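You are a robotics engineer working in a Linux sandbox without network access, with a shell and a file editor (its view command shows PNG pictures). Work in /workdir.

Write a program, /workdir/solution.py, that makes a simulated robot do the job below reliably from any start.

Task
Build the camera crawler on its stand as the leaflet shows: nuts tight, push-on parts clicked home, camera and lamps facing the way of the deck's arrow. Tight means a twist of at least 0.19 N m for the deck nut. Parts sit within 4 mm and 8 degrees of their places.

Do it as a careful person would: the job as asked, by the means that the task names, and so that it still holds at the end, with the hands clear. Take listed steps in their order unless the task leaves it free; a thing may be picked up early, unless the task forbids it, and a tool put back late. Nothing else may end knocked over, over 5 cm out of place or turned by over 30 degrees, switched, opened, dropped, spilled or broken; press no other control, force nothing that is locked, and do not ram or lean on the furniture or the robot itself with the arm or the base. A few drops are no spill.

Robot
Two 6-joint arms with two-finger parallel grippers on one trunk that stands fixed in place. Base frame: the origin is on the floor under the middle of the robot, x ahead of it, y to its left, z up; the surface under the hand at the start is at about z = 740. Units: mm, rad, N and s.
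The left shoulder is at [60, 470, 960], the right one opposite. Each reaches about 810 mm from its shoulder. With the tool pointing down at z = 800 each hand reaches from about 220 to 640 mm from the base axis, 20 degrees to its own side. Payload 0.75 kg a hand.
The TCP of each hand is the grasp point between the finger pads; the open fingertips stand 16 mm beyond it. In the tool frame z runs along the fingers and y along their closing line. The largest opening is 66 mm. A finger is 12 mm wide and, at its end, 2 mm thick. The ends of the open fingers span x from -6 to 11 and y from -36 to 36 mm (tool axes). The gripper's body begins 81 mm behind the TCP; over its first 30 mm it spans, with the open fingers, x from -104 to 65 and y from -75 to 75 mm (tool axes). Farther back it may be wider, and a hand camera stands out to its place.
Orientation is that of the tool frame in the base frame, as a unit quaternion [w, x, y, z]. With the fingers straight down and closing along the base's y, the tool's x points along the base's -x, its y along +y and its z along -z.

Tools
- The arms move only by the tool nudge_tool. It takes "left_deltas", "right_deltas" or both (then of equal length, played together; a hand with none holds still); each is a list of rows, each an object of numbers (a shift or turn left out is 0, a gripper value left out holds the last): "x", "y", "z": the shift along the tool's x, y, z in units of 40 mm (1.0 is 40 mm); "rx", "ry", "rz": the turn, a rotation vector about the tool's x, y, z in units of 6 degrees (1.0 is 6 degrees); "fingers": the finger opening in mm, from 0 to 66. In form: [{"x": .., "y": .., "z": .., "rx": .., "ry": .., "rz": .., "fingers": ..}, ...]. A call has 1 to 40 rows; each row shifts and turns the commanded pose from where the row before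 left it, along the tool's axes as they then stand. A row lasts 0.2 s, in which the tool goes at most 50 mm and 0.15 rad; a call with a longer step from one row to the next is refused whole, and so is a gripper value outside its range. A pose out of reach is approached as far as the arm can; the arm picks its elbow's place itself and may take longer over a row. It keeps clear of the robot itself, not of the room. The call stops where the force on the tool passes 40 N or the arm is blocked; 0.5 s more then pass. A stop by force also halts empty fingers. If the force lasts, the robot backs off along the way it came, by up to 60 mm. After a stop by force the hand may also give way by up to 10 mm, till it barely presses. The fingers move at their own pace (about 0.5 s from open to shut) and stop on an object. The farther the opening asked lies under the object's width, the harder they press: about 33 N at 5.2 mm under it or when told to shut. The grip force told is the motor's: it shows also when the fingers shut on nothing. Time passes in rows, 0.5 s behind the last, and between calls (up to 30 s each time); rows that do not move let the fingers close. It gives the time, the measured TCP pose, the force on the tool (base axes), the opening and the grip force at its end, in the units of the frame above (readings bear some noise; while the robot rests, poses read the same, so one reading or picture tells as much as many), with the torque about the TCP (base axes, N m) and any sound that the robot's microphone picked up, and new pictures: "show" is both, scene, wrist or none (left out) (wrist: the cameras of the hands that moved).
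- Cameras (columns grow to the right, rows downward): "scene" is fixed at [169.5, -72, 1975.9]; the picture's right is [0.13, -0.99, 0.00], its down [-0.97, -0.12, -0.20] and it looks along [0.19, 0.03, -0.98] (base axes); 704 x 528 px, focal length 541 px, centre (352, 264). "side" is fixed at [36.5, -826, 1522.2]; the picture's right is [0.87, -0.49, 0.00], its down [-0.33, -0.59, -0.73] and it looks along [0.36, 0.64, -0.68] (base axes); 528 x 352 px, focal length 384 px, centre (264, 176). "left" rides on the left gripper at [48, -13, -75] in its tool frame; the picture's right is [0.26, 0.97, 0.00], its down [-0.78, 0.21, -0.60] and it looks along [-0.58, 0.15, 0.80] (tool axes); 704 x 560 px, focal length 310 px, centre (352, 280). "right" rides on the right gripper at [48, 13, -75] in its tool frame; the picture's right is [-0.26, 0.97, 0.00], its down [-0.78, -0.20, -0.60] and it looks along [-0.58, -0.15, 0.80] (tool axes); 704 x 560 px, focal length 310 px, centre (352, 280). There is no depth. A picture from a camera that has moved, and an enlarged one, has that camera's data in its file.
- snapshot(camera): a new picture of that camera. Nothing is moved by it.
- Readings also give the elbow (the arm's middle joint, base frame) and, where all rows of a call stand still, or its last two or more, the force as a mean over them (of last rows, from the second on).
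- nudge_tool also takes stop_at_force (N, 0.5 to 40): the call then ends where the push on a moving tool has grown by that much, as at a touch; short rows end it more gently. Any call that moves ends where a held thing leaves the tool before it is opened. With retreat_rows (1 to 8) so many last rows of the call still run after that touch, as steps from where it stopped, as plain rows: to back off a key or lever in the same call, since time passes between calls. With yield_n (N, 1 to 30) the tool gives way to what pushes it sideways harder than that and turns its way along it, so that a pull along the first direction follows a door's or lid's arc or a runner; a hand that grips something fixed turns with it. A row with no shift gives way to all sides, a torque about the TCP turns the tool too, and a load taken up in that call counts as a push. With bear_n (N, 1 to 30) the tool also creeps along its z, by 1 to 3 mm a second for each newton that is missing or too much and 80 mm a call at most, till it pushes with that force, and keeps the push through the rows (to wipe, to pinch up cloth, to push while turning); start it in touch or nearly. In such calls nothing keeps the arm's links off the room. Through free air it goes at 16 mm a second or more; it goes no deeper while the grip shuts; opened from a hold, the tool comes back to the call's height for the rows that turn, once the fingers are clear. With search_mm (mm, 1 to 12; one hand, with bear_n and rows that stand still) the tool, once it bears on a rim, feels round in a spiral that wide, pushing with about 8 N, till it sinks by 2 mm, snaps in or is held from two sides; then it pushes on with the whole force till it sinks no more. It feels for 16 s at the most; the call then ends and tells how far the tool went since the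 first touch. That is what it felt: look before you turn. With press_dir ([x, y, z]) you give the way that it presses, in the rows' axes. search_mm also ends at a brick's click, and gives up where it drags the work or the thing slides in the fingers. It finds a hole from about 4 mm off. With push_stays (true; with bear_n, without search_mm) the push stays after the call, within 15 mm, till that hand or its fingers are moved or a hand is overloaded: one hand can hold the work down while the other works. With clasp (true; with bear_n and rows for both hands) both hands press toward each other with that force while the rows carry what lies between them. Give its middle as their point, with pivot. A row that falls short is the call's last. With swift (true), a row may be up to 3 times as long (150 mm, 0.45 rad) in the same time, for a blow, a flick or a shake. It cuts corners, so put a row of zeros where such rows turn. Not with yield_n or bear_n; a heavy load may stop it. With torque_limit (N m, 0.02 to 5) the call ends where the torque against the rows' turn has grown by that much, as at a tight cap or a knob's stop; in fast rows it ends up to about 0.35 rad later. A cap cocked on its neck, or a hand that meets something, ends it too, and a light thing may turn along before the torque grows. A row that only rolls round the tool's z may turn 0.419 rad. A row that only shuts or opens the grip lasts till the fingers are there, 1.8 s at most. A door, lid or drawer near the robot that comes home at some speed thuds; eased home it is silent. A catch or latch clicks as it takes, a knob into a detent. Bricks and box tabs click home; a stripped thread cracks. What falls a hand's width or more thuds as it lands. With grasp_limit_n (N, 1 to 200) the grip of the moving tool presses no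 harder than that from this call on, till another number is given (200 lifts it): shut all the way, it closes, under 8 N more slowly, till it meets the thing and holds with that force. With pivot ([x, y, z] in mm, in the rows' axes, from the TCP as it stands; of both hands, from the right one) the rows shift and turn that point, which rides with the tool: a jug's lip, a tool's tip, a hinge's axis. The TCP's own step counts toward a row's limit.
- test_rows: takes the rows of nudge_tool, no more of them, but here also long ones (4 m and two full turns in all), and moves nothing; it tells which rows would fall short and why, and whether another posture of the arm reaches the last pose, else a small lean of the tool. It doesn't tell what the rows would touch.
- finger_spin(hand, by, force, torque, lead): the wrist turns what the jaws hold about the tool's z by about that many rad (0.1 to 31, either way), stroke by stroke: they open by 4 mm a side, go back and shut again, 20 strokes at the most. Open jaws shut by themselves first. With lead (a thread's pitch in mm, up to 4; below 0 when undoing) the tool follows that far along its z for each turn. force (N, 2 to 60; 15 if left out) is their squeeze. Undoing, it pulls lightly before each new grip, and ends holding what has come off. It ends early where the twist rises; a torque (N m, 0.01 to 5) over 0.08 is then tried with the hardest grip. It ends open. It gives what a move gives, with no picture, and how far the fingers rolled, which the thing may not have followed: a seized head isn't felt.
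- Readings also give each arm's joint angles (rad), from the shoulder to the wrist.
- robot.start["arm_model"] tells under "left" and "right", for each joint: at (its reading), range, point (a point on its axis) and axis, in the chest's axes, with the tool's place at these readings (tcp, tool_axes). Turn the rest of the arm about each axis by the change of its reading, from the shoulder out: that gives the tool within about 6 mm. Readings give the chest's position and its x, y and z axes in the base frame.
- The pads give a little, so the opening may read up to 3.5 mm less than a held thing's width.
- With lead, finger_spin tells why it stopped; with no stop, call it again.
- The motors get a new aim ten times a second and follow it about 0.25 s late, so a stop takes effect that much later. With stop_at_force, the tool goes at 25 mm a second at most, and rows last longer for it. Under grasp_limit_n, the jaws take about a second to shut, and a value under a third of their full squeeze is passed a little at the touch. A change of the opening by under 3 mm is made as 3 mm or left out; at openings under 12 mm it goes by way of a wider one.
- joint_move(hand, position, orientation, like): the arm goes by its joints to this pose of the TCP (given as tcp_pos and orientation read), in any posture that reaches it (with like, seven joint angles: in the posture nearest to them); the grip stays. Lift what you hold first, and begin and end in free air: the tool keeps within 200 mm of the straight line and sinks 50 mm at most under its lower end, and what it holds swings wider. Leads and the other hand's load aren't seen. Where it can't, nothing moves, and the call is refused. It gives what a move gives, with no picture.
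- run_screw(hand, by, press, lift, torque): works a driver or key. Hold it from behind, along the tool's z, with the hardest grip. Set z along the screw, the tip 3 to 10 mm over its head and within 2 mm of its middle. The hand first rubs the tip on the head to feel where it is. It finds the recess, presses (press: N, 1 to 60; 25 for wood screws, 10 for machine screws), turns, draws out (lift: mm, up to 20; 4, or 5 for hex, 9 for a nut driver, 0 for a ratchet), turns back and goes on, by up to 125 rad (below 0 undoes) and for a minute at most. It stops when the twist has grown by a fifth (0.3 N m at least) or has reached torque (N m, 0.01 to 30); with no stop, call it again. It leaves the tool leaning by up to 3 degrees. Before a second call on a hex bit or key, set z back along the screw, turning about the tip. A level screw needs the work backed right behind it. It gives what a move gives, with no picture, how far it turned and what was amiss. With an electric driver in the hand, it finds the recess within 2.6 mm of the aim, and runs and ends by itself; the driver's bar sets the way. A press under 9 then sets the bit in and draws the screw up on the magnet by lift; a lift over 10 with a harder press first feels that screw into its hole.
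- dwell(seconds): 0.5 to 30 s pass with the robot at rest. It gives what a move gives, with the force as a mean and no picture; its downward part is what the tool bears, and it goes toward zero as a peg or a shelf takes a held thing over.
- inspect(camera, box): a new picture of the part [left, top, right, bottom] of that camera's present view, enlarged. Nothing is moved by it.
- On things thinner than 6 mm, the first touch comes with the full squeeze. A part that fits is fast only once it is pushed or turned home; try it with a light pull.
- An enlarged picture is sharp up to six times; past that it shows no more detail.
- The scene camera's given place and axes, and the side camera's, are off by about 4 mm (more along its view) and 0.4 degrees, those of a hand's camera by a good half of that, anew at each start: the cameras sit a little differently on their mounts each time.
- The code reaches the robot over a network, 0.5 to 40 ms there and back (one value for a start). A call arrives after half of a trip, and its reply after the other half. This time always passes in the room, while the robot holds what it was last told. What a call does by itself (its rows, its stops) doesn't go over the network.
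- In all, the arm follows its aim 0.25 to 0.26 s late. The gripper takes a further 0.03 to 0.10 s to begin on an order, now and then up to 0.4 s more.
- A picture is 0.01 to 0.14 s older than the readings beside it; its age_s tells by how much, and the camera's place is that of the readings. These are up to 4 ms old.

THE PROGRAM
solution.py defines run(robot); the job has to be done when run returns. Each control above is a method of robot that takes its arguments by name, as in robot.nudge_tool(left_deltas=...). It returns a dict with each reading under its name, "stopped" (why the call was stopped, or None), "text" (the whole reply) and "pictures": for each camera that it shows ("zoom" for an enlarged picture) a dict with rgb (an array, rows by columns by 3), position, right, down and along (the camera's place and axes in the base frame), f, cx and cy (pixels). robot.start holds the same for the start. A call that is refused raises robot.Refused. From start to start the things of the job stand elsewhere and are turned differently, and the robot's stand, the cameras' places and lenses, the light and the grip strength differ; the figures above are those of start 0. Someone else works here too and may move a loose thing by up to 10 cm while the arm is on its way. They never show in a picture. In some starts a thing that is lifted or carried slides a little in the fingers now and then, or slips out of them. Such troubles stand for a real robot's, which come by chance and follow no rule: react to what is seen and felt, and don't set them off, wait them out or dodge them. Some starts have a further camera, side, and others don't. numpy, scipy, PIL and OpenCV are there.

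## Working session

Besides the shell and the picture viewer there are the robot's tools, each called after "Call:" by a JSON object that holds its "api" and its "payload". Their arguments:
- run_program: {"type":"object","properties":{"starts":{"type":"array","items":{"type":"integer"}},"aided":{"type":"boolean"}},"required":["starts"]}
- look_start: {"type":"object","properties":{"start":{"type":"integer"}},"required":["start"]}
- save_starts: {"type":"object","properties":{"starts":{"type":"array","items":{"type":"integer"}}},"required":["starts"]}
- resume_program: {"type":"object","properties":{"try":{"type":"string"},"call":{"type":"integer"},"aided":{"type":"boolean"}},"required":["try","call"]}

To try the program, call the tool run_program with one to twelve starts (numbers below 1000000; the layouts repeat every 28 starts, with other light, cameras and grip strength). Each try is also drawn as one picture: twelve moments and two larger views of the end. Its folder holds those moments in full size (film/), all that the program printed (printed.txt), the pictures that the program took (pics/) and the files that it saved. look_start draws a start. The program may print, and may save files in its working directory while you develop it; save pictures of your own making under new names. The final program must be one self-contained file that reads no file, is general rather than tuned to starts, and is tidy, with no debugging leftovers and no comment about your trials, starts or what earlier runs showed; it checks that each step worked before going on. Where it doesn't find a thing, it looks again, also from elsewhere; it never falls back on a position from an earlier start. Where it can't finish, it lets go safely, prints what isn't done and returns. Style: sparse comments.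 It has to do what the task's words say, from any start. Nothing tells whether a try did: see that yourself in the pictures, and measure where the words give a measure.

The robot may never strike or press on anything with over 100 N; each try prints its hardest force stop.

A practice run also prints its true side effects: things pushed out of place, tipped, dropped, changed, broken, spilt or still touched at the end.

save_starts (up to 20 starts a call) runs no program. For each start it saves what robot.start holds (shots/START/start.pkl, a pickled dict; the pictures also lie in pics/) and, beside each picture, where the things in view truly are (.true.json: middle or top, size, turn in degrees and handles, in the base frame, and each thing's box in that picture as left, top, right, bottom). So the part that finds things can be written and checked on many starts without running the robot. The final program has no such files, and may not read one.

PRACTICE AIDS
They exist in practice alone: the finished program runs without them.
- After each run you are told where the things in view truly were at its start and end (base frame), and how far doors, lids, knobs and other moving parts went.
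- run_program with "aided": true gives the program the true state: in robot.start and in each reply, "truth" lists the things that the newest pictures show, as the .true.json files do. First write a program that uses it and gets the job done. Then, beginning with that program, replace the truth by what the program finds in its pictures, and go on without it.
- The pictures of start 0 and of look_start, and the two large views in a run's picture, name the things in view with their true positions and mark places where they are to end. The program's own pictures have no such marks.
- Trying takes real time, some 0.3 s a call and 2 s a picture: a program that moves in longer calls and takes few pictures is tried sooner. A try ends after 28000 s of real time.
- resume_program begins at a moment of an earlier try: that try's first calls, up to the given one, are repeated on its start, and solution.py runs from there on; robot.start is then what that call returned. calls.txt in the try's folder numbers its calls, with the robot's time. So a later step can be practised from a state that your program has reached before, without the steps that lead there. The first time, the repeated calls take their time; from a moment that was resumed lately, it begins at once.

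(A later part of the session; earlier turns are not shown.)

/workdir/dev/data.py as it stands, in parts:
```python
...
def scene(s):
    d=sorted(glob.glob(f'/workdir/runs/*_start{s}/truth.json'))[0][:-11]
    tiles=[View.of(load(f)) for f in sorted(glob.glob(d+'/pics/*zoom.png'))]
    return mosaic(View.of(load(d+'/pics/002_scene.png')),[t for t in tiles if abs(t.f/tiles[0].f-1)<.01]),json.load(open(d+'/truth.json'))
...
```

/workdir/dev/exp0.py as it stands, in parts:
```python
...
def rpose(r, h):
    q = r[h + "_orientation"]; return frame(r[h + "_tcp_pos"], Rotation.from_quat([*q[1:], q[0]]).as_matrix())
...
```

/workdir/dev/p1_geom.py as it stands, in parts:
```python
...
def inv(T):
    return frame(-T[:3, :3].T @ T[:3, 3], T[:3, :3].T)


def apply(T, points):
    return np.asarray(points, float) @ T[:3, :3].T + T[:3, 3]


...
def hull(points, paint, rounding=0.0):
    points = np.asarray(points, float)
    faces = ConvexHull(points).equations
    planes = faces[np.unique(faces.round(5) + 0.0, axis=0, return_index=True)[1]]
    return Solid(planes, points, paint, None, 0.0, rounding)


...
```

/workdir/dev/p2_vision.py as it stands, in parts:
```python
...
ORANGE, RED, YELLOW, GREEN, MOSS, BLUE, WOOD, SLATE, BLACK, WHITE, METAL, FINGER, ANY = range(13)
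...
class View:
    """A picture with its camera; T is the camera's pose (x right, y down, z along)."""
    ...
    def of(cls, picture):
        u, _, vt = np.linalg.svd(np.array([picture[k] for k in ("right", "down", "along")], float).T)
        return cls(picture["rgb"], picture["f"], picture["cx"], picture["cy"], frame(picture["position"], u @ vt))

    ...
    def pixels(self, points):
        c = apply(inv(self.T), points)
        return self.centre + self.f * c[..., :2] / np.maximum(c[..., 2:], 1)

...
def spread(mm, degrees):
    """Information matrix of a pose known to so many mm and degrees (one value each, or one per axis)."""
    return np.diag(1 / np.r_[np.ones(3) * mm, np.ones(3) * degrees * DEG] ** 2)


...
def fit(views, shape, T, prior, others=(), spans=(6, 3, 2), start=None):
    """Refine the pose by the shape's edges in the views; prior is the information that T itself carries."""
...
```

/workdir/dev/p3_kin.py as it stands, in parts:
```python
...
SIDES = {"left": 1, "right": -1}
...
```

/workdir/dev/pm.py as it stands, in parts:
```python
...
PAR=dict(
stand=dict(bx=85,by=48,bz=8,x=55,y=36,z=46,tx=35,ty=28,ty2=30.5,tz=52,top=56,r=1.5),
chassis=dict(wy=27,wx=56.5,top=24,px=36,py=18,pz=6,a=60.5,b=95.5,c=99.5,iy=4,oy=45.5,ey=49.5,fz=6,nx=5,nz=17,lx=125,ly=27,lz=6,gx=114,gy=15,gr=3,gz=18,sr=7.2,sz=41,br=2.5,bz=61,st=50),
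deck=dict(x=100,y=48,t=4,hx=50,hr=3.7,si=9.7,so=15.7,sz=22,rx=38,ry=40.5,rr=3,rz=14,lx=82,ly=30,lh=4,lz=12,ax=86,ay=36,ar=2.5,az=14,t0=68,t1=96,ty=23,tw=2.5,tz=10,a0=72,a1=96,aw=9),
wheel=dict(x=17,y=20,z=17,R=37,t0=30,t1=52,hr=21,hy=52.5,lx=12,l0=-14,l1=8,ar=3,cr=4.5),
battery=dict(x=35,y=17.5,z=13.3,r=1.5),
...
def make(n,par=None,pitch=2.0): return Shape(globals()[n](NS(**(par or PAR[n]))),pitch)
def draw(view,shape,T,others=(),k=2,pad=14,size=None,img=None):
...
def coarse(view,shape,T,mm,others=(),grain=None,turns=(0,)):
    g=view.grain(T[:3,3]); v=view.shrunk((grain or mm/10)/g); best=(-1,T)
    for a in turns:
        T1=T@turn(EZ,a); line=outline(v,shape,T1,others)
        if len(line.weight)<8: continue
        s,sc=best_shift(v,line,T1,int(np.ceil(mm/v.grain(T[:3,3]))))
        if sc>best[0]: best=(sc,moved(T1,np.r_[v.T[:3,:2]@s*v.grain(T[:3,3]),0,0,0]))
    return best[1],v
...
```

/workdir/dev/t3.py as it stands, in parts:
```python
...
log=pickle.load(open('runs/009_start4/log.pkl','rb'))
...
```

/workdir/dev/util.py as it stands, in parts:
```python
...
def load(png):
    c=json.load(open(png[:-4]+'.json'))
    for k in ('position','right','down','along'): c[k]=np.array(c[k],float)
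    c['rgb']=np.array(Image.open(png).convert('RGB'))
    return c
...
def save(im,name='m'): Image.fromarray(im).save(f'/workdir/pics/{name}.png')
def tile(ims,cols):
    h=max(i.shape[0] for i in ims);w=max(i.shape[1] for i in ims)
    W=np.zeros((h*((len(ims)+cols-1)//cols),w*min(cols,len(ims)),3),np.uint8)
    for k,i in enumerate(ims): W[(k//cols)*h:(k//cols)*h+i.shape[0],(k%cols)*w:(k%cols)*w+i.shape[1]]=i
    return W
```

```bash
cd /workdir/dev; cat p3_kin.py exp0.py pm.py data.py util.py
```

```text
# ---------------------------------------------------------------- kinematics

SIDES = {"left": 1, "right": -1}
UPPER, ELBOW_BEND, FOREARM, HAND = 305.85, 0.19595, 300.0, 199.7
LOWEST = np.array([-3.05, -1.81, 0.035, -3.05, -1.83, -3.05])
HIGHEST = np.array([3.05, 1.22, 3.1, 3.05, 2.19, 3.05])


def shoulder(side):
    return np.array([60.0, 470.0 * SIDES[side], 960.0])


def chain(side, q):
    """The tool's pose and each joint's point and axis; all joints count as the right arm's do."""
    R1 = rot(EZ * q[0])
    elbow = shoulder(side) + R1 @ rot(EY * (q[1] + ELBOW_BEND))[:, 2] * UPPER
    R3 = R1 @ rot(EY * (q[1] + q[2]))
    wrist = elbow + R3[:, 2] * FOREARM
    R5 = R3 @ rot(EZ * q[3]) @ rot(EY * q[4])
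    points = np.array([shoulder(side), shoulder(side), elbow, wrist, wrist, wrist])
    axes = np.array([EZ, R1[:, 1], R1[:, 1], R3[:, 2], R5[:, 1], R5[:, 2]])
    return frame(wrist + R5[:, 2] * HAND, R5 @ rot(EZ * q[5])), points, axes


def forward(side, q):
    return chain(side, q)[0]


def jacobian(side, q):
    T, points, axes = chain(side, q)
    return np.c_[np.cross(axes, T[:3, 3] - points), axes].T


def inverse(side, T):
    """Joint angles, elbow up and wrist bent down, for one pose or a stack of them; nan out of reach."""
    w = T[..., :3, 3] - HAND * T[..., :3, 2] - shoulder(side)
    flat, d = np.hypot(w[..., 0], w[..., 1]), np.linalg.norm(w, axis=-1)
    c = (d ** 2 - UPPER ** 2 - FOREARM ** 2) / (2 * UPPER * FOREARM)
    bend = np.arccos(np.where(np.abs(c) < 1, c, np.nan))
    q0 = np.arctan2(w[..., 1], w[..., 0])
    q1 = np.arctan2(flat, w[..., 2]) - np.arctan2(FOREARM * np.sin(bend), UPPER + FOREARM * np.cos(bend)) - ELBOW_BEND
    q2 = bend + ELBOW_BEND
    s0, c0, s, c = np.sin(q0), np.cos(q0), np.sin(q1 + q2), np.cos(q1 + q2)
    back = np.stack([np.stack(r, -1) for r in ((c0 * c, s0 * c, -s), (-s0, c0, 0 * s), (c0 * s, s0 * s, c))], -2)
    W = back @ T[..., :3, :3]
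    return np.stack([q0, q1, q2, np.arctan2(W[..., 1, 2], W[..., 0, 2]), np.arccos(np.clip(W[..., 2, 2], -1, 1)),
                     np.arctan2(W[..., 2, 1], -W[..., 2, 0])], -1)


def row_between(A, B):
    step = inv(A) @ B
    return dict(zip(("x", "y", "z", "rx", "ry", "rz"), map(float, np.r_[step[:3, 3] / 40, rotvec(step) / (6 * DEG)])))
import pickle, json, time
np.set_printoptions(precision=2, suppress=True, linewidth=200)
def outward(h, p, tilt=0., spin=0.):
    az = np.arctan2(p[1] - shoulder(h)[1], p[0] - shoulder(h)[0])
    return frame(p, rot(EZ*az) @ rot(EY*(np.pi - tilt*DEG)) @ rot(EZ*spin*DEG))
def rpose(r, h):
    q = r[h + "_orientation"]; return frame(r[h + "_tcp_pos"], Rotation.from_quat([*q[1:], q[0]]).as_matrix())
class Rb:
    def __init__(s, robot):
        s.robot = robot; s.r = robot.start; s.cmd = {h: rpose(s.r, h) for h in SIDES}; s.log = []
    def rows(s, h, Ts):
        out = []
        for T in Ts: out.append(row_between(s.cmd[h], T)); s.cmd[h] = T
        return out
    def send(s, h, rows, tag="", **kw):
        while rows:
            s.r = s.robot.nudge_tool(**{h + "_deltas": rows[:40]}, **kw); rows = rows[40:]
        s.log.append((tag, h, s.cmd[h], {k: v for k, v in s.r.items() if k not in ("truth", "text")}))
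        return s.r
    def joints(s, h, q, fingers=None, hold=0, **kw):
        q0 = inverse(h, s.cmd[h]); n = 1
        while True:
            Ts = [forward(h, q0 + (q - q0) * i / n) for i in range(n + 1)]
            g = np.array([gap(a, b) for a, b in zip(Ts, Ts[1:])])
            if np.linalg.norm(g[:, :3], axis=1).max() < 45 and np.linalg.norm(g[:, 3:], axis=1).max() < 0.14: break
            n += 1
        rows = s.rows(h, Ts[1:] + Ts[-1:] * hold)
        if fingers is not None:
            for x in rows: x["fingers"] = fingers
        return s.send(h, rows, **kw)
    def go(s, h, T, **kw):
        q = inverse(h, T); assert np.isfinite(q).all(), T
        return s.joints(h, q, **kw)
    def park(s, hs=SIDES):
        for h in hs: s.go(h, outward(h, [70, SIDES[h] * 210., 1050]))
    def zoom(s, cam, P, size, c=None):
        v = View.of(c or s.robot.snapshot(camera=cam)["pictures"][cam])
        w = min(v.size[0], max(v.size[0] / 6, size / v.grain(P) * v.size[0] / v.size[1])); half = v.size / v.size[0] * w / 2
        uv = np.clip(v.pixels(P), half, v.size - half)
        return s.robot.inspect(camera=cam, box=[float(x) for x in np.r_[uv - half, uv + half]])
    def dump(s): pickle.dump(s.log, open("log.pkl", "wb"))
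# parametric models for measuring
exec(open('/workdir/dev/p1_geom.py').read()); exec(open('/workdir/dev/p2_vision.py').read())
from types import SimpleNamespace as NS
S=(-1,1)
PAR=dict(
stand=dict(bx=85,by=48,bz=8,x=55,y=36,z=46,tx=35,ty=28,ty2=30.5,tz=52,top=56,r=1.5),
chassis=dict(wy=27,wx=56.5,top=24,px=36,py=18,pz=6,a=60.5,b=95.5,c=99.5,iy=4,oy=45.5,ey=49.5,fz=6,nx=5,nz=17,lx=125,ly=27,lz=6,gx=114,gy=15,gr=3,gz=18,sr=7.2,sz=41,br=2.5,bz=61,st=50),
deck=dict(x=100,y=48,t=4,hx=50,hr=3.7,si=9.7,so=15.7,sz=22,rx=38,ry=40.5,rr=3,rz=14,lx=82,ly=30,lh=4,lz=12,ax=86,ay=36,ar=2.5,az=14,t0=68,t1=96,ty=23,tw=2.5,tz=10,a0=72,a1=96,aw=9),
wheel=dict(x=17,y=20,z=17,R=37,t0=30,t1=52,hr=21,hy=52.5,lx=12,l0=-14,l1=8,ar=3,cr=4.5),
battery=dict(x=35,y=17.5,z=13.3,r=1.5),
bumper=dict(x=11,y=45,z=20,hy=15,hr=3.6,r=1),
radio=dict(x=12,y=20,z=12,r=1.5),
camera=dict(p=9,z0=46,z1=82,x0=-24,x1=24,y=20,lr=12,lx=36,lz=64,r=3),
lamp=dict(s=8,z0=10,z1=34,x0=-13,x1=13,y=13,lr=9,lx=14.5,lz=22,r=2,h=4.4),
nut=dict(R=12.3,z0=11,z1=25,r=8,h=2.6),
antenna=dict(R=5,z0=20,r=3,z1=95),
bar=dict(x=38,r=6,R=7,fz=10,z=93,b=18),
)
def stand(p):
    out=[box((-p.bx,p.bx),(-p.by,p.by),(0,p.bz),MOSS,p.r),box((-p.x,p.x),(-p.y,p.y),(p.bz,p.z),MOSS)]
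    for i in S:
        for j in S: out.append(hull([(i*x,j*y,z) for x in (p.tx,p.x) for y,z in ((p.ty,p.z),(p.ty,p.tz),(p.ty2,p.top),(p.y,p.top),(p.y,p.z))],MOSS))
    return out
def chassis(p):
    Z=(0,p.top); m=(p.a+p.b)/2
    out=[box((-p.px,p.px),(-p.py,p.py),(0,p.pz),SLATE)]
    for i in S:
        out+=[box((-p.px,p.px),(i*p.py,i*p.wy),Z,SLATE),box((i*p.px,i*p.wx),(-p.wy,p.wy),Z,SLATE),
          box((i*p.wx,i*p.a),(-p.ey,p.ey),Z,SLATE),box((i*p.b,i*p.c),(-p.ey,p.ey),Z,SLATE),box((i*p.a,i*p.b),(-p.iy,p.iy),Z,SLATE),
          box((i*p.c,i*p.lx),(-p.ly,p.ly),(0,p.lz),SLATE),
          peg(i*p.st,0,(p.top,p.sz),p.sr,METAL),peg(i*p.st,0,(p.sz,p.bz),p.br,METAL)]
        for j in S:
            Y=(j*p.oy,j*p.ey)
            out+=[box((i*p.a,i*p.b),(j*p.iy,j*p.oy),(0,p.fz),SLATE),box((i*p.a,i*(m-p.nx)),Y,Z,SLATE),box((i*p.b,i*(m+p.nx)),Y,Z,SLATE),box((i*(m-p.nx),i*(m+p.nx)),Y,(0,p.nz),SLATE),peg(i*p.gx,j*p.gy,(p.lz,p.gz),p.gr,METAL)]
    return out
def deck(p):
    out=[box((-p.x,p.x),(-p.y,p.y),(0,p.t),ORANGE),*walls(0,0,(p.si,p.si),p.so-p.si,(p.t,p.sz),ORANGE),
         *walls(-(p.t0+p.t1)/2,0,((p.t1-p.t0)/2-p.tw,p.ty-p.tw),p.tw,(p.t,p.tz),ORANGE),
         hull([(x,y,z) for x,y in ((p.a0,p.aw),(p.a0,-p.aw),(p.a1,0)) for z in (p.t-1,p.t+0.1)],WHITE)]
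    for i in S:
        out+=[peg(i*p.hx,0,(p.t-.5,p.t+.05),p.hr,BLACK),peg(-p.ax,i*p.ay,(p.t,p.az),p.ar,METAL),box((p.lx-p.lh,p.lx+p.lh),(i*p.ly-p.lh,i*p.ly+p.lh),(p.t,p.lz),BLACK)]
        out+=[peg(i*p.rx,j*p.ry,(p.t,p.rz),p.rr,METAL) for j in S]
    return out
def wheel(p):
    return [box((-p.x,p.x),(-p.y,p.y),(-p.z,p.z),METAL),box((-p.lx,p.lx),(p.l0,p.l1),(p.z-1,p.z+.2),BLACK),rod((0,p.t0,0),(0,p.t1,0),p.R,BLACK),
            rod((0,p.t0-(p.hy-p.t1),0),(0,p.hy,0),p.hr,YELLOW),rod((0,p.y,0),(0,p.t0,0),p.ar,METAL)]
def battery(p): return [box((-p.x,p.x),(-p.y,p.y),(-p.z,p.z),BLUE,p.r)]
def radio(p): return [box((-p.x,p.x),(-p.y,p.y),(-p.z,p.z),GREEN,p.r)]
def bumper(p): return [box((-p.x,p.x),(-p.y,p.y),(0,p.z),RED,p.r)]+[peg(0,i*p.hy,(-.05,p.z+.05),p.hr,BLACK) for i in S]
def camera(p): return [box((-p.p,p.p),(-p.p,p.p),(0,p.z0),BLACK),box((p.x0,p.x1),(-p.y,p.y),(p.z0,p.z1),WHITE,p.r),rod((p.x1,0,p.lz),(p.lx,0,p.lz),p.lr,BLACK)]
def lamp(p): return [*walls(0,0,(p.h,p.h),p.s-p.h,(0,p.z0),YELLOW),box((p.x0,p.x1),(-p.y,p.y),(p.z0,p.z1),YELLOW,p.r),rod((p.x1-1,0,p.lz),(p.lx,0,p.lz),p.lr,METAL)]
def nut(p): return [peg(0,0,(0,p.z0),p.r,METAL),peg(0,0,(p.z0,p.z1),p.R,METAL),peg(0,0,(p.z1-.5,p.z1+.05),p.h,BLACK)]
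def antenna(p): return [peg(0,0,(0,p.z0),p.R,BLACK),peg(0,0,(p.z0,p.z1),p.r,BLACK)]
def bar(p):
    path=[(p.x,0,p.fz)]+[(p.x-p.b+p.b*np.cos(a),0,p.z-p.b+p.b*np.sin(a)) for a in np.linspace(0,np.pi/2,4)]
    path+= [(-x,y,z) for x,y,z in path[::-1]]
    return [peg(i*p.x,0,(0,p.fz),p.R,BLACK) for i in S]+[rod(a,b,p.r,METAL,False) for a,b in zip(path,path[1:])]
def make(n,par=None,pitch=2.0): return Shape(globals()[n](NS(**(par or PAR[n]))),pitch)
def draw(view,shape,T,others=(),k=2,pad=14,size=None,img=None):
    line=outline(view,shape,T,others,3000); uv=view.pixels(apply(T,line.points))
    if not len(uv): return np.zeros((10,10,3),np.uint8)
    lo=np.maximum(uv.min(0)-pad,0).astype(int); hi=np.minimum(uv.max(0)+pad,view.size).astype(int)
    if size: k=size/max(hi-lo)
    im=cv2.resize(view.rgb[lo[1]:hi[1],lo[0]:hi[0]],None,fx=k,fy=k,interpolation=cv2.INTER_CUBIC)
    g=255*(np.arange(256)/255)**0.75; im=g.astype(np.uint8)[im]
    for p in (uv-lo)*k-0.5: cv2.circle(im,tuple((p*16).astype(int)),14,(255,0,255),-1,cv2.LINE_AA,4)
    return im

from scipy.spatial import cKDTree
def coarse(view,shape,T,mm,others=(),grain=None,turns=(0,)):
    g=view.grain(T[:3,3]); v=view.shrunk((grain or mm/10)/g); best=(-1,T)
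    for a in turns:
        T1=T@turn(EZ,a); line=outline(v,shape,T1,others)
        if len(line.weight)<8: continue
        s,sc=best_shift(v,line,T1,int(np.ceil(mm/v.grain(T[:3,3]))))
        if sc>best[0]: best=(sc,moved(T1,np.r_[v.T[:3,:2]@s*v.grain(T[:3,3]),0,0,0]))
    return best[1],v
def tune(n,obs,fixed=(),iters=4,sig=3.0,span=5):
    """obs: list of [view,T,prior,others]"""
    par=PAR[n]; keys=[k for k in par if k not in fixed]
    for it in range(iters):
        sh=make(n,par); dE=[]
        for k in keys:
            e2=make(n,{**par,k:par[k]+0.004}).edges
            j=cKDTree(e2).query(sh.edges)[1]; d=(e2[j]-sh.edges)/0.004; d[np.abs(d).max(1)>3]=0; dE.append(d)
        H=np.eye(len(keys))/sig**2; b=np.zeros(len(keys)); sc=[]
        for o in obs:
            v,T,prior,others=o
            F=fit([v],sh,T,prior,others,spans=(4,2)); T=o[1]=F.T; sc.append(F.score)
            line=outline(v,sh,T,others,2500); sp=max(2,int(round(span*(1-it/iters)*min(1.5,0.5/v.grain(T[:3,3]))))+1)
            places,scores=edge_choices(v,line,T,sp); eye=inv(T)[:3,:3]@v.T[:3,3]+inv(T)[:3,3]
            P0=crests(sh.edges,eye)[0]; idx=cKDTree(P0).query(line.points)[1]
            world=apply(T,line.points); c=apply(inv(v.T),world)
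            misses=places-(v.pixels(world)*line.across).sum(1)[:,None]; odds=scores*np.exp(-.5*(misses/(sp*.55))**2)
            miss=np.take_along_axis(misses,odds.argmax(1)[:,None],1)[:,0]; w=odds.max(1)*line.weight/3
            g=np.c_[line.across,-(line.across*c[:,:2]).sum(1)/c[:,2]]*v.f/c[:,2:]@v.T[:3,:3].T
            w=w/(1+(0.2/v.grain(T[:3,3]))**2)
            Jp=np.c_[g,np.cross(world-T[:3,3],g)]; gl=g@T[:3,:3]
            Js=np.stack([((crests(sh.edges[idx]+0.004*d[idx],eye)[0]-P0[idx])/0.004*gl).sum(1) for d in dE],1)
            A=Jp.T@(Jp*w[:,None])+prior; B=Js.T@(Jp*w[:,None]); K=B@np.linalg.inv(A)
            H+=Js.T@(Js*w[:,None])-K@B.T; b+=Js.T@(w*miss)-K@(Jp.T@(w*miss))
        d=np.linalg.solve(H,b)
        for k,x in zip(keys,d): par[k]=round(par[k]+float(np.clip(x*1.3,-2,2)),2)
    sd=np.sqrt(np.diag(np.linalg.inv(H)))
    print(n,len(obs),'score',np.round(np.percentile(sc,[0,50,100]),2),' '.join(f"{k}={par[k]}"+('?' if s>.3 else '') for k,s in zip(keys,sd)))
    json.dump(PAR,open('/workdir/dev/par.json','w'))
import json,os
if os.path.exists('/workdir/dev/par.json'):
    for n,p in json.load(open('/workdir/dev/par.json')).items():
        PAR[n].update({k:v for k,v in p.items() if k in PAR[n]})
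from util import *; from pm import *
def scene(s):
    d=sorted(glob.glob(f'/workdir/runs/*_start{s}/truth.json'))[0][:-11]
    tiles=[View.of(load(f)) for f in sorted(glob.glob(d+'/pics/*zoom.png'))]
    return mosaic(View.of(load(d+'/pics/002_scene.png')),[t for t in tiles if abs(t.f/tiles[0].f-1)<.01]),json.load(open(d+'/truth.json'))
NAME={'work stand':'stand','crawler chassis':'chassis','crawler deck':'deck','drive wheel unit':'wheel','battery pack':'battery','crawler bumper':'bumper','radio receiver':'radio','mast camera':'camera','deck nut':'nut','roll bar':'bar'}
import json,glob,os,numpy as np,cv2
from PIL import Image
np.set_printoptions(precision=2, suppress=True, linewidth=200)
def load(png):
    c=json.load(open(png[:-4]+'.json'))
    for k in ('position','right','down','along'): c[k]=np.array(c[k],float)
    c['rgb']=np.array(Image.open(png).convert('RGB'))
    return c
def proj(c,P):
    d=np.asarray(P,float)-c['position']; z=d@c['along']
    return np.stack([c['cx']+c['f']*(d@c['right'])/z,c['cy']+c['f']*(d@c['down'])/z],-1)
def ortho(cs,x0=220,x1=820,y0=-640,y1=900,z=750,s=1.0):
    X,Y=np.meshgrid(np.arange(x1,x0,-s),np.arange(y1,y0,-s),indexing='ij')
    P=np.stack([X,Y,np.full_like(X,z)],-1)
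    out=np.zeros(X.shape+(3,),np.uint8)
    for c in cs:
        uv=(proj(c,P)-0.5).astype(np.float32); h,w=c['rgb'].shape[:2]
        m=(uv[...,0]>=0)&(uv[...,0]<=w-1)&(uv[...,1]>=0)&(uv[...,1]<=h-1)
        out[m]=cv2.remap(c['rgb'],uv[...,0],uv[...,1],cv2.INTER_LINEAR)[m]
    return out
def save(im,name='m'): Image.fromarray(im).save(f'/workdir/pics/{name}.png')
def tile(ims,cols):
    h=max(i.shape[0] for i in ims);w=max(i.shape[1] for i in ims)
    W=np.zeros((h*((len(ims)+cols-1)//cols),w*min(cols,len(ims)),3),np.uint8)
    for k,i in enumerate(ims): W[(k//cols)*h:(k//cols)*h+i.shape[0],(k%cols)*w:(k%cols)*w+i.shape[1]]=i
    return W
```

View /workdir/start0/pics/000_scene.png

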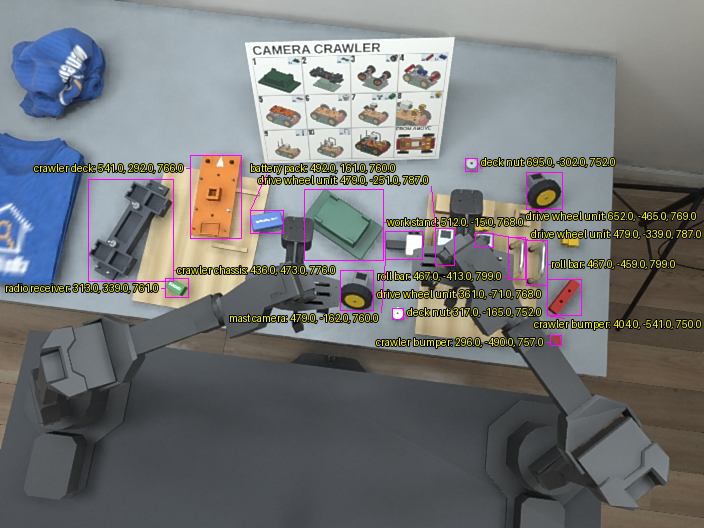

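```bash
cd /workdir; ls runs/007_start4 runs/007_start4/pics | head -80; cat dev/tab.py tab.py 2>/dev/null | head -30; cat solution.py | tail -50; ls pics
```

```text
runs/007_start4:
calls.txt
film
film.png
pics
printed.txt
solution.py

runs/007_start4/pics:
000_left.json
000_left.png
000_right.json
000_right.png
000_scene.json
000_scene.png
000_side.json
000_side.png
002_scene.json
002_scene.png
003_zoom.json
003_zoom.png
004_zoom.json
004_zoom.png
005_zoom.json
005_zoom.png
008_left.json
008_left.png
012_left.json
012_left.png
016_left.json
016_left.png
019_left.json
019_left.png
023_left.json
023_left.png
026_left.json
026_left.png
030_left.json
030_left.png
034_left.json
034_left.png
037_left.json
037_left.png
041_left.json
041_left.png
044_left.json
044_left.png
048_left.json
048_left.png
054_right.json
054_right.png
058_right.json
058_right.png
061_right.json
061_right.png
065_right.json
065_right.png
069_right.json
069_right.png
072_right.json
072_right.png
076_right.json
076_right.png
080_right.json
080_right.png
084_right.json
084_right.png
087_right.json
087_right.png
091_right.json
091_right.png
095_right.json
095_right.png
098_right.json
098_right.png
102_right.json
102_right.png
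106_right.json
106_right.png
109_right.json
import json,glob,collections
T={}
for s in range(40):
    th={}
    for f in glob.glob(f'shots/{s}/pics/*.true.json'):
        for t in json.load(open(f))['things']:
            th[(t['name'],tuple(t.get('centre',t.get('top'))))]=t
    T[s]=list(th.values())
names=sorted({t['name'] for s in T for t in T[s]})
if __name__=='__main__':
  print(names)
  print(set(k for s in T for t in T[s] for k in t))
  for n in names:
    print('==',n,{tuple(t['size']) for s in T for t in T[s] if t['name']==n})
    print(' '.join(f"[{s}] "+' '.join(f"({t['centre'][0]:.0f},{t['centre'][1]:.0f},{t['centre'][2]:.0f} y{t['yaw']:.0f} t{t['tilt']})" for t in T[s] if t['name']==n) for s in range(28)))
    def __init__(s, robot):
        s.robot = robot; s.r = robot.start; s.cmd = {h: rpose(s.r, h) for h in SIDES}; s.log = []
    def rows(s, h, Ts):
        out = []
        for T in Ts: out.append(row_between(s.cmd[h], T)); s.cmd[h] = T
        return out
    def send(s, h, rows, tag="", **kw):
        while rows:
            s.r = s.robot.nudge_tool(**{h + "_deltas": rows[:40]}, **kw); rows = rows[40:]
        s.log.append((tag, h, s.cmd[h], {k: v for k, v in s.r.items() if k not in ("truth", "text")}))
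        return s.r
    def joints(s, h, q, fingers=None, hold=0, **kw):
        q0 = inverse(h, s.cmd[h]); n = 1
        while True:
            Ts = [forward(h, q0 + (q - q0) * i / n) for i in range(n + 1)]
            g = np.array([gap(a, b) for a, b in zip(Ts, Ts[1:])])
            if np.linalg.norm(g[:, :3], axis=1).max() < 45 and np.linalg.norm(g[:, 3:], axis=1).max() < 0.14: break
            n += 1
        rows = s.rows(h, Ts[1:] + Ts[-1:] * hold)
        if fingers is not None:
            for x in rows: x["fingers"] = fingers
        return s.send(h, rows, **kw)
    def go(s, h, T, **kw):
        q = inverse(h, T); assert np.isfinite(q).all(), T
        return s.joints(h, q, **kw)
    def park(s, hs=SIDES):
        for h in hs: s.go(h, outward(h, [70, SIDES[h] * 210., 1050]))
    def zoom(s, cam, P, size, c=None):
        v = View.of(c or s.robot.snapshot(camera=cam)["pictures"][cam])
        w = min(v.size[0], max(v.size[0] / 6, size / v.grain(P) * v.size[0] / v.size[1])); half = v.size / v.size[0] * w / 2
        uv = np.clip(v.pixels(P), half, v.size - half)
        return s.robot.inspect(camera=cam, box=[float(x) for x in np.r_[uv - half, uv + half]])
    def dump(s): pickle.dump(s.log, open("log.pkl", "wb"))
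def run(robot):
    b = Rb(robot); b.park()
    h = "left"; P = np.array([520., 130, 1380])
    c = robot.snapshot(camera="scene")["pictures"]["scene"]
    for spin in (0, 90, -90, -170):
        for f in (0,) if spin in (90, -170) else (66,):
            T = outward(h, P, 88, spin)
            b.go(h, T, fingers=f, hold=3, tag="grip"); print(inverse(h, T), gap(T, rpose(b.r, h)))
            b.zoom("scene", P - T[:3, 2] * 90, 230, c)
    T = outward(h, [490., 270, 850]); q0 = inverse(h, T)
    b.joints(h, q0, fingers=66, tag="home", show="wrist")
    for j, a in enumerate((0.004, 0.005, 0.006, 0.015, 0.015, 0.02)):
        for k, i in enumerate(list(range(1, 8)) + list(range(6, -8, -1)) + list(range(-6, 1))):
            b.joints(h, q0 + np.eye(6)[j] * a * i, tag=f"j{j}", **({"show": "wrist"} if k % 2 == 0 else {}))
    b.joints(h, q0 + np.array([.03, -.03, -.03, .1, .1, .1]), tag="creep")
    for i in range(10): b.joints(h, inverse(h, b.cmd[h]), tag="creep", hold=3)
    b.dump()
lay0.png
lay1.png
lay2.png
lay3.png
lay4.png
lay5.png
lay6.png
leaf.png
m.png
m2.png
```

```bash
cd /workdir/dev; cat t3.py; cat > t4.py <<'E'
from data import *; import pickle
exec(open('p3_kin.py').read()); exec(open('exp0.py').read())
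L=pickle.load(open('../runs/009_start4/log.pkl','rb'))
v0,truth=scene(4)
print([t for t in truth if 'deck' in t['name'] or 'battery' in t['name']])
P=[(i,e) for i,e in enumerate(L) if e[3].get('pictures')]
print(len(P),P[0][1][3]['pictures'].keys())
ims=[P[k][1][3]['pictures']['left']['rgb'] for k in (0,40)]
save(tile(ims,2))
E
python t4.py
```

```text
import sys,pickle; sys.path.insert(0,'dev')
from data import *
exec(open('dev/p3_kin.py').read()); exec(open('dev/exp0.py').read())
log=pickle.load(open('runs/009_start4/log.pkl','rb'))
fs=sorted(glob.glob('runs/009_start4/pics/*zoom.png')); G=[l for l in log if l[0]=='grip']; ims=[]
for f,l in zip(fs,G):
    v=View.of(load(f)); T=rpose(l[3],'left'); up=np.abs(T[2,:2]).argmax(); ax=1-up
    Z,X=np.meshgrid(np.arange(-210,40,.4),np.arange(115,-115,-.4))
    P=np.zeros(Z.shape+(3,)); P[...,2]=Z; P[...,ax]=X
    uv=(v.pixels(apply(T,P))-.5).astype(np.float32); o=cv2.remap(v.rgb,uv[...,0],uv[...,1],cv2.INTER_CUBIC)
    o=(255*(o/255.)**.7).astype(np.uint8)
    for z in range(-200,40,20): u=int((z+210)/.4); cv2.line(o,(u,0),(u,8),(0,255,255)); cv2.putText(o,str(z),(u-12,20),0,0.35,(0,255,255))
    for x in range(-100,110,20): w=int((115-x)/.4); cv2.line(o,(0,w),(8,w),(0,255,255)); cv2.putText(o,'xy'[ax]+str(x),(10,w+4),0,0.35,(0,255,255))
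    cv2.circle(o,(int(210/.4),int(115/.4)),3,(255,0,0),-1); ims.append(o)
save(tile(ims,2))
for j in range(6):
    L=[l for l in log if l[0]==f'j{j}']; print('joint',j)
    qc=np.array([inverse('left',l[2]) for l in L]); qm=np.array([inverse('left',rpose(l[3],'left')) for l in L])
    tau=np.array([jacobian('left',q).T@np.r_[np.array(l[3]['left_ft_force'])/1000,l[3]['left_wrist_torque']] for q,l in zip(qm,L)])
    q0=qc[-1,j]
    print(' cmd',' '.join(f'{x:4.0f}' for x in (qc[:,j]-q0)*1000)); print(' mea',' '.join(f'{x:4.0f}' for x in (qm[:,j]-q0)*1000)); print(' tau',' '.join(f'{x:4.0f}' for x in tau[:,j]*100))
for l in [l for l in log if l[0]=='creep'][::2]:
    q=inverse('left',rpose(l[3],'left')); print((inverse('left',l[2])-q)*1000,jacobian('left',q).T@np.r_[np.array(l[3]['left_ft_force'])/1000,l[3]['left_wrist_torque']])
[{'name': 'battery pack', 'centre': [410.0, 216.0, 762.0], 'size': [70.0, 35.0, 27.0], 'yaw': 84.0, 'tilt': 0, 'foot_top_z': [749.0, 776.0]}, {'name': 'crawler deck', 'centre': [555.0, 243.0, 769.0], 'size': [200.0, 96.0, 22.0], 'yaw': -2.0, 'tilt': 0, 'foot_top_z': [758.0, 780.0]}, {'name': 'deck nut', 'centre': [401.0, -11.0, 752.0], 'size': [25.0, 25.0, 25.0], 'yaw': -12.0, 'tilt': 0, 'foot_top_z': [740.0, 765.0]}, {'name': 'deck nut', 'centre': [377.0, -280.0, 761.0], 'size': [25.0, 25.0, 25.0], 'yaw': -55.0, 'tilt': 0, 'foot_top_z': [749.0, 774.0]}]
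85 dict_keys(['left'])
```

View /workdir/pics/m.png

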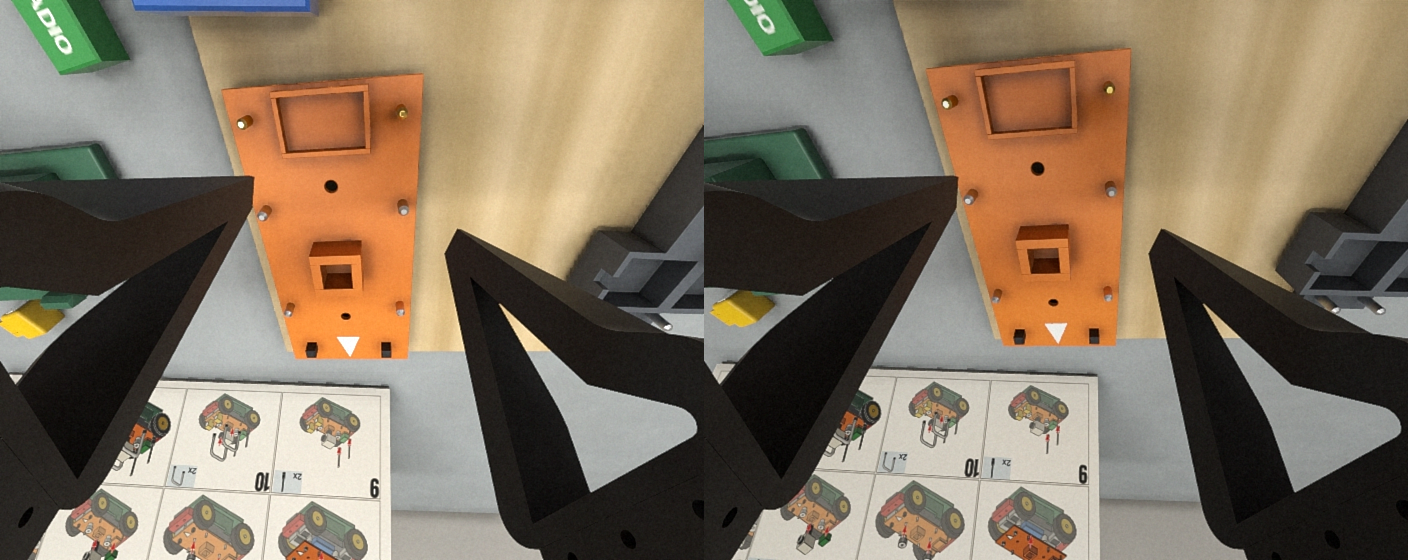

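```bash
cd /workdir/dev; cat > t5.py <<'E'
from data import *; import pickle
exec(open('p3_kin.py').read()); exec(open('exp0.py').read())
L=pickle.load(open('../runs/008_start4/log.pkl','rb'))
P=[(i,e) for i,e in enumerate(L) if e[3].get('pictures') and not e[0].startswith('j')]
for i,e in P: print(i,e[0],e[1],e[3]['pictures'].keys(),e[3][e[1]+'_grip_width'])
ims=[]
for i,e in P[:8]:
    h=e[1]
    if h not in e[3]['pictures']: continue
    v=View.of(e[3]['pictures'][h]); T=rpose(e[3],h); w=e[3][h+'_grip_width']
    print(h,(inv(T)@v.T)[:3].round(3).tolist())
    im=(255*(v.rgb/255.)**.6).astype(np.uint8)
    for s in (-1,1):
        pts=np.array([(x,s*(w/2+y),z) for x,y,z in [(-3,0,16),(8,0,16),(8,2,16),(-3,2,16),(26,4,-55),(-26,4,-55),(26,24,-55),(-26,24,-55)]])
        uv=v.pixels(apply(T,pts)).astype(int)
        for a,b in [(0,1),(1,2),(2,3),(3,0),(1,4),(0,5),(2,6),(3,7),(4,5),(4,6),(5,7),(6,7)]:
            cv2.line(im,tuple(uv[a]),tuple(uv[b]),(255,0,255),1)
    ims.append(im)
save(tile(ims[:4],2))
E
python t5.py
```

```text
11 home left dict_keys(['left']) 66.1
left [[0.256, -0.775, -0.578, 47.708], [0.967, 0.205, 0.154, -11.429], [-0.002, -0.598, 0.802, -74.592]]
```

View /workdir/pics/m.png

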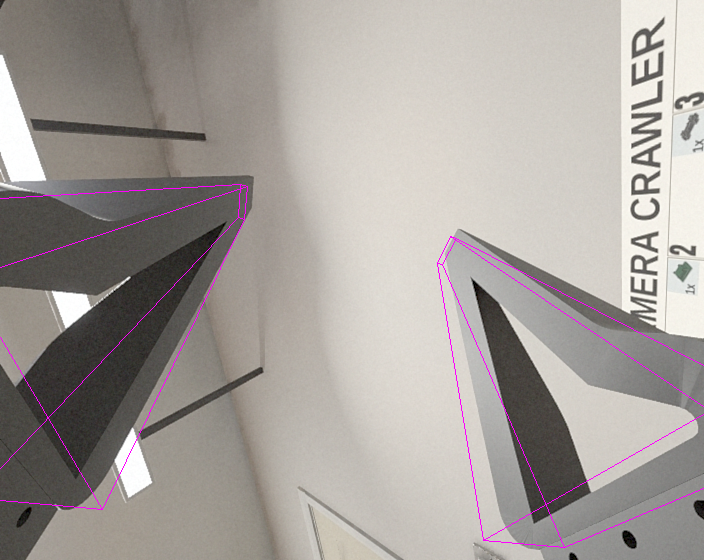

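```bash
cd /workdir/dev; head -20 ../runs/008_start4/calls.txt | cut -c1-150; ls ../runs/008_start4/pics | grep png | head -20 | tr '\n' ' '; sed -n '/^def run/,$p' ../runs/008_start4/solution.py | head -12
```

```text
1 2.8 s nudge_tool
2 5.6 s nudge_tool
3 5.6 s snapshot
4 14.0 s nudge_tool
5 14.0 s inspect
6 15.8 s nudge_tool
7 15.8 s inspect
8 17.0 s nudge_tool
9 17.1 s inspect
10 18.6 s nudge_tool
11 25.1 s nudge_tool
12 25.2 s inspect
13 26.2 s nudge_tool
14 26.2 s inspect
15 27.9 s nudge_tool
16 27.9 s inspect
17 31.1 s nudge_tool
18 39.7 s nudge_tool
19 41.2 s nudge_tool
20 42.4 s nudge_tool
000_left.png 000_right.png 000_scene.png 000_side.png 004_scene.png 007_zoom.png 009_zoom.png 011_zoom.png 015_zoom.png 017_zoom.png 019_zoom.png 025_left.png 025_right.png 026_left.png 026_right.png 027_left.png 027_right.png 029_left.png 029_right.png 033_left.png def run(robot):
    b = Rb(robot); b.park()
    for h in SIDES: print(h, inverse(h, rpose(b.r, h)), b.r[h + "_joint angles"])
    h = "left"; P = np.array([620., 0, 1000])
    c = robot.snapshot(camera="scene")["pictures"]["scene"]
    for spin in (0, 90, -90, 170):
        for f in (66, 0) if spin in (0, 170) else (66,):
            T = outward(h, P, 88, spin)
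            b.go(h, T, fingers=f, hold=3, tag="grip")
            b.zoom("scene", P - T[:3, 2] * 90, 230, c)
    b.go(h, outward(h, P, 88, 0), fingers=66)
    b.go("right", outward("right", [620., -100, 1000], 80, 0), fingers=66)
```

```bash
cd /workdir/dev; cat > t5.py <<'E'
from data import *; import pickle
ims=[]
for n in ('025','026','027','029'):
    c=load(f'../runs/008_start4/pics/{n}_left.png')
    im=(255*(c['rgb']/255.)**.55).astype(np.uint8)
    for x in range(0,704,50): cv2.line(im,(x,0),(x,6),(255,0,0)); cv2.putText(im,str(x),(x-10,18),0,.35,(255,0,0))
    for y in range(0,560,50): cv2.line(im,(0,y),(6,y),(255,0,0)); cv2.putText(im,str(y),(8,y+4),0,.35,(255,0,0))
    ims.append(im)
save(tile(ims,2))
E
python t5.py
```

```text
(no output)
```

View /workdir/pics/m.png

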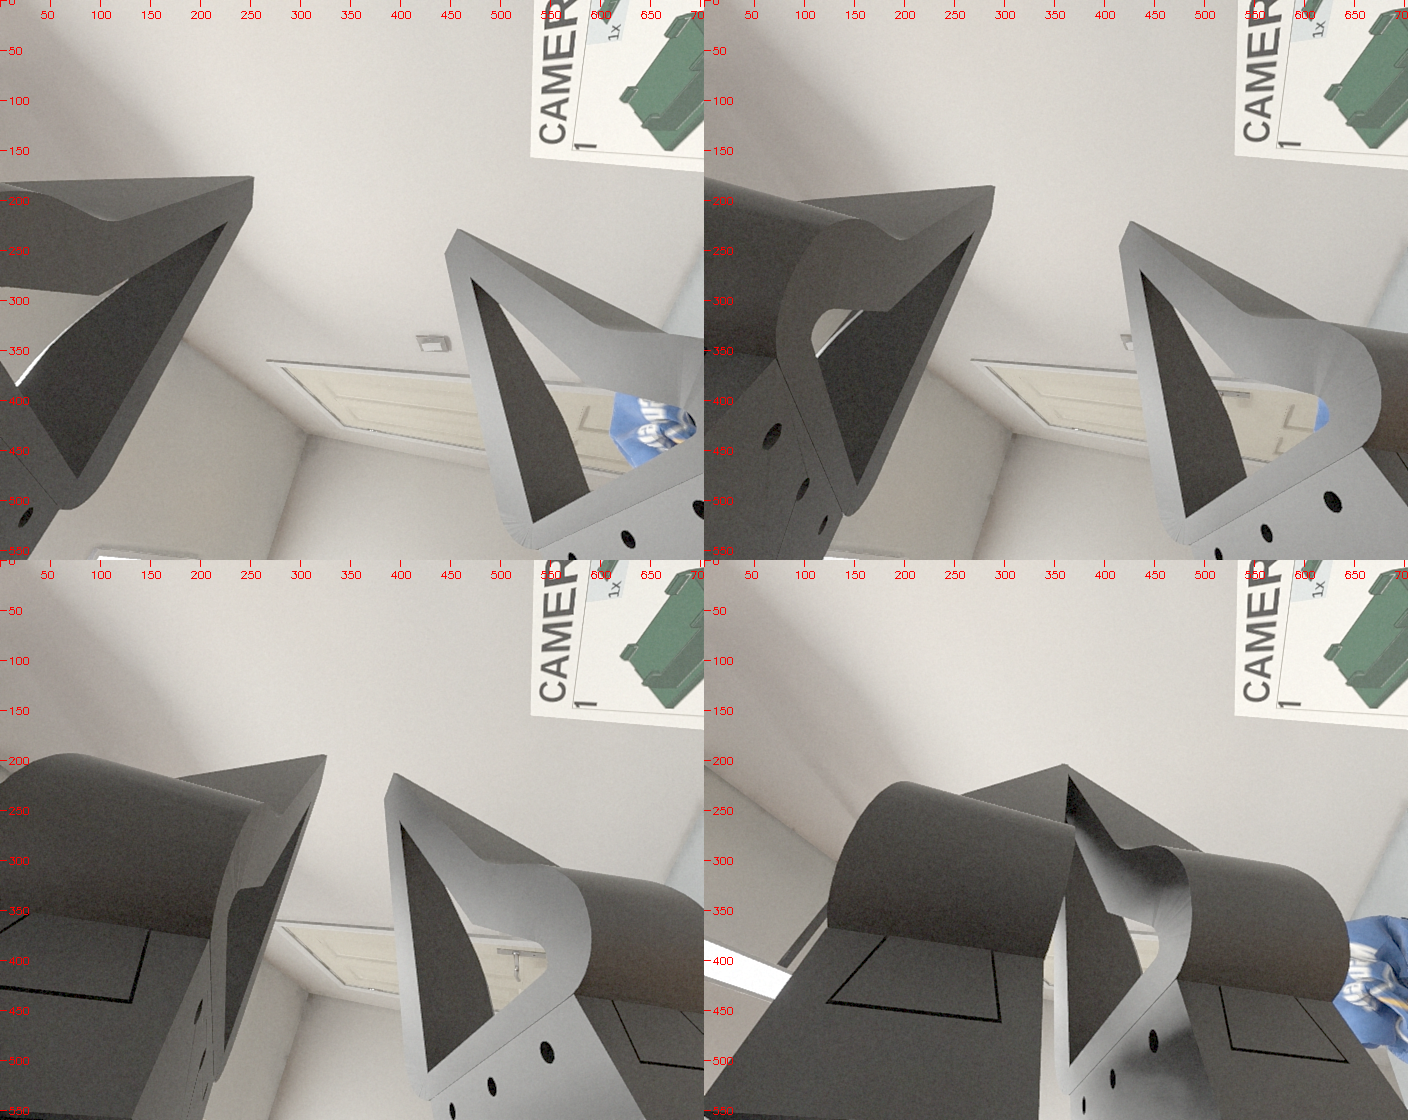

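```bash
cd /workdir/dev; cat > t5.py <<'E'
from data import *; import pickle
exec(open('p3_kin.py').read()); exec(open('exp0.py').read())
L=pickle.load(open('../runs/008_start4/log.pkl','rb')); e=L[11]
v=View.of(e[3]['pictures']['left']); C=inv(rpose(e[3],'left'))@v.T; print(v.f,v.centre)
F={'tipA':{-1:{66:(254,177),44:(291,186),22:(327,195),0:(363,204)},1:{66:(458,229),44:(427,221),22:(395,213),0:(366,205)}},
'tipB':{-1:{66:(252,207),44:(287,217)},1:{66:(445,254),44:(415,247),22:(384,238)}},
'apex':{-1:{66:(226,222),44:(269,232)},1:{66:(471,277),44:(436,269),22:(400,261)}},
'hbot':{-1:{66:(77,478),44:(153,487),22:(226,495)},1:{66:(533,523),44:(482,518),22:(428,513),0:(371,506)}},
'notch':{-1:{66:(115,220),44:(200,240)},1:{66:(600,326),44:(541,315),22:(485,300)}},
'kink':{-1:{66:(100,295),44:(185,311),22:(263,326)},1:{66:(590,385),44:(530,375),22:(475,365),0:(408,352)}},
'base+':{-1:{44:(72,360),22:(210,380),0:(343,399)},1:{44:(630,445),22:(575,434),0:(477,419)}},
'base-':{-1:{66:(60,510),44:(143,516),22:(215,522)},1:{66:(537,550),44:(481,544),22:(425,540)}},
'crestin':{-1:{44:(160,220),22:(262,244),0:(368,266)},1:{44:(635,335),22:(545,308),0:(460,287)}},
'crestout':{-1:{22:(80,194),0:(205,222)},1:{22:(670,327),0:(585,307)}},
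'sil':{-1:{66:(0,182),44:(90,201),22:(175,219),0:(260,235)},1:{66:(667,334),44:(617,324),22:(550,308),0:(485,290)}},
}
from scipy.optimize import least_squares
for n,d in F.items():
    def res(p):
        out=[]
        for s in d:
            for w,uv in d[s].items():
                c=apply(inv(C),[p[0],p[3]+s*(w/2+p[1]),p[2]]); out+=list(v.centre+v.f*c[:2]/c[2]-uv)
        return out
    r=least_squares(res,[0,0,0,0]); print(n,r.x,np.abs(r.fun).max().round(1))
E
python t5.py
```

```text
310.1 [352. 280.]
tipA [10.5   0.38 18.17  1.92] 2.6
tipB [ 1.69 -0.52 15.62  1.33] 1.0
apex [ 4.88  1.75 -1.54  1.23] 0.5
hbot [-14.3    6.97 -54.67   1.4 ] 1.6
notch [ 21.65   5.47 -36.51   1.1 ] 2.3
kink [ 13.18   5.77 -42.42   1.32] 2.5
base+ [ 21.5    7.28 -57.7    0.94] 18.1
base- [-15.27   6.58 -58.36   0.9 ] 1.8
crestin [ 29.91   5.54 -47.2    0.94] 10.0
crestout [ 31.61  21.04 -48.06  -0.1 ] 3.8
sil [ 23.54  18.23 -36.27   0.12] 8.8
```

```bash
cd /workdir/dev; cat >> pm.py <<'E'
PAR.setdefault('blade',dict(x0=0.5,x1=9.5,y0=0,y1=2,z=16,X0=-11.5,X1=21.5,Y0=5.3,Y1=18.5,W=33))
def blade(p): return [hull([(x,s*(p.W+y),z) for xs,ys,z in (((p.x0,p.x1),(p.y0,p.y1),p.z),((p.X0,p.X1),(p.Y0,p.Y1),-36)) for x in xs for y in ys],BLACK) for s in S]
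E
cat > t5.py <<'E'
from data import *; import pickle
exec(open('p3_kin.py').read()); exec(open('exp0.py').read())
sh=make('blade',pitch=1.0); obs=[]; ims=[]; R=[]
for s in range(40):
    st=pickle.load(open(f'../shots/{s}/start.pkl','rb'))
    for h in SIDES:
        v=View.of(st['pictures'][h]); T=rpose(st,h); v=View(v.rgb,v.f,*v.centre,inv(T)@v.T)
        sh.edges=sh.edges[sh.edges[:,2]>-30]
        T1,_=coarse(v,sh,np.eye(4),6,grain=0.7)
        F=fit([v],sh,np.eye(4),spread(3,0.3),spans=(8,4,2),start=T1); R.append(np.r_[F.T[:3,3],F.score,v.T[:3,3]])
        if s<6: ims.append(draw(v,sh,F.T,size=460))
R=np.array(R); print(R[:12]); print(np.median(R[::2],0),np.median(R[1::2],0),R[::2].std(0),R[1::2].std(0))
save(tile(ims,3))
E
python t5.py
```

```text
[[ -1.26   0.8   -2.39   0.5   46.82 -11.99 -74.2 ]
 [ -1.61   0.4    2.57   0.47  46.72  11.92 -75.88]
 [  0.57   0.33   1.88   0.41  48.87 -12.1  -74.38]
 [ -3.17   1.76  -1.95   0.37  47.17  14.1  -75.82]
 [  2.83  -0.11   0.27   0.49  48.69 -12.75 -74.47]
 [ -4.86   3.06   1.38   0.43  47.49  13.93 -75.69]
 [  0.91   0.85  -0.36   0.45  47.98 -11.79 -74.87]
 [  0.69   1.53   0.95   0.48  46.89  13.07 -75.53]
 [  1.28  -0.74  -1.08   0.51  46.69 -12.14 -74.38]
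 [ -0.95   2.15   1.28   0.35  47.61  11.78 -75.35]
 [ -2.72  -1.02   0.24   0.44  47.49 -13.69 -74.63]
 [  1.29  -1.56   2.97   0.44  49.07  12.24 -75.61]]
[ -1.01  -0.65   0.23   0.44  47.58 -12.54 -74.57] [ -1.65  -0.04  -0.05   0.46  47.68  12.5  -75.72] [1.5  1.44 1.58 0.05 0.78 0.72 0.2 ] [1.59 1.36 2.02 0.04 0.77 0.79 0.19]
```

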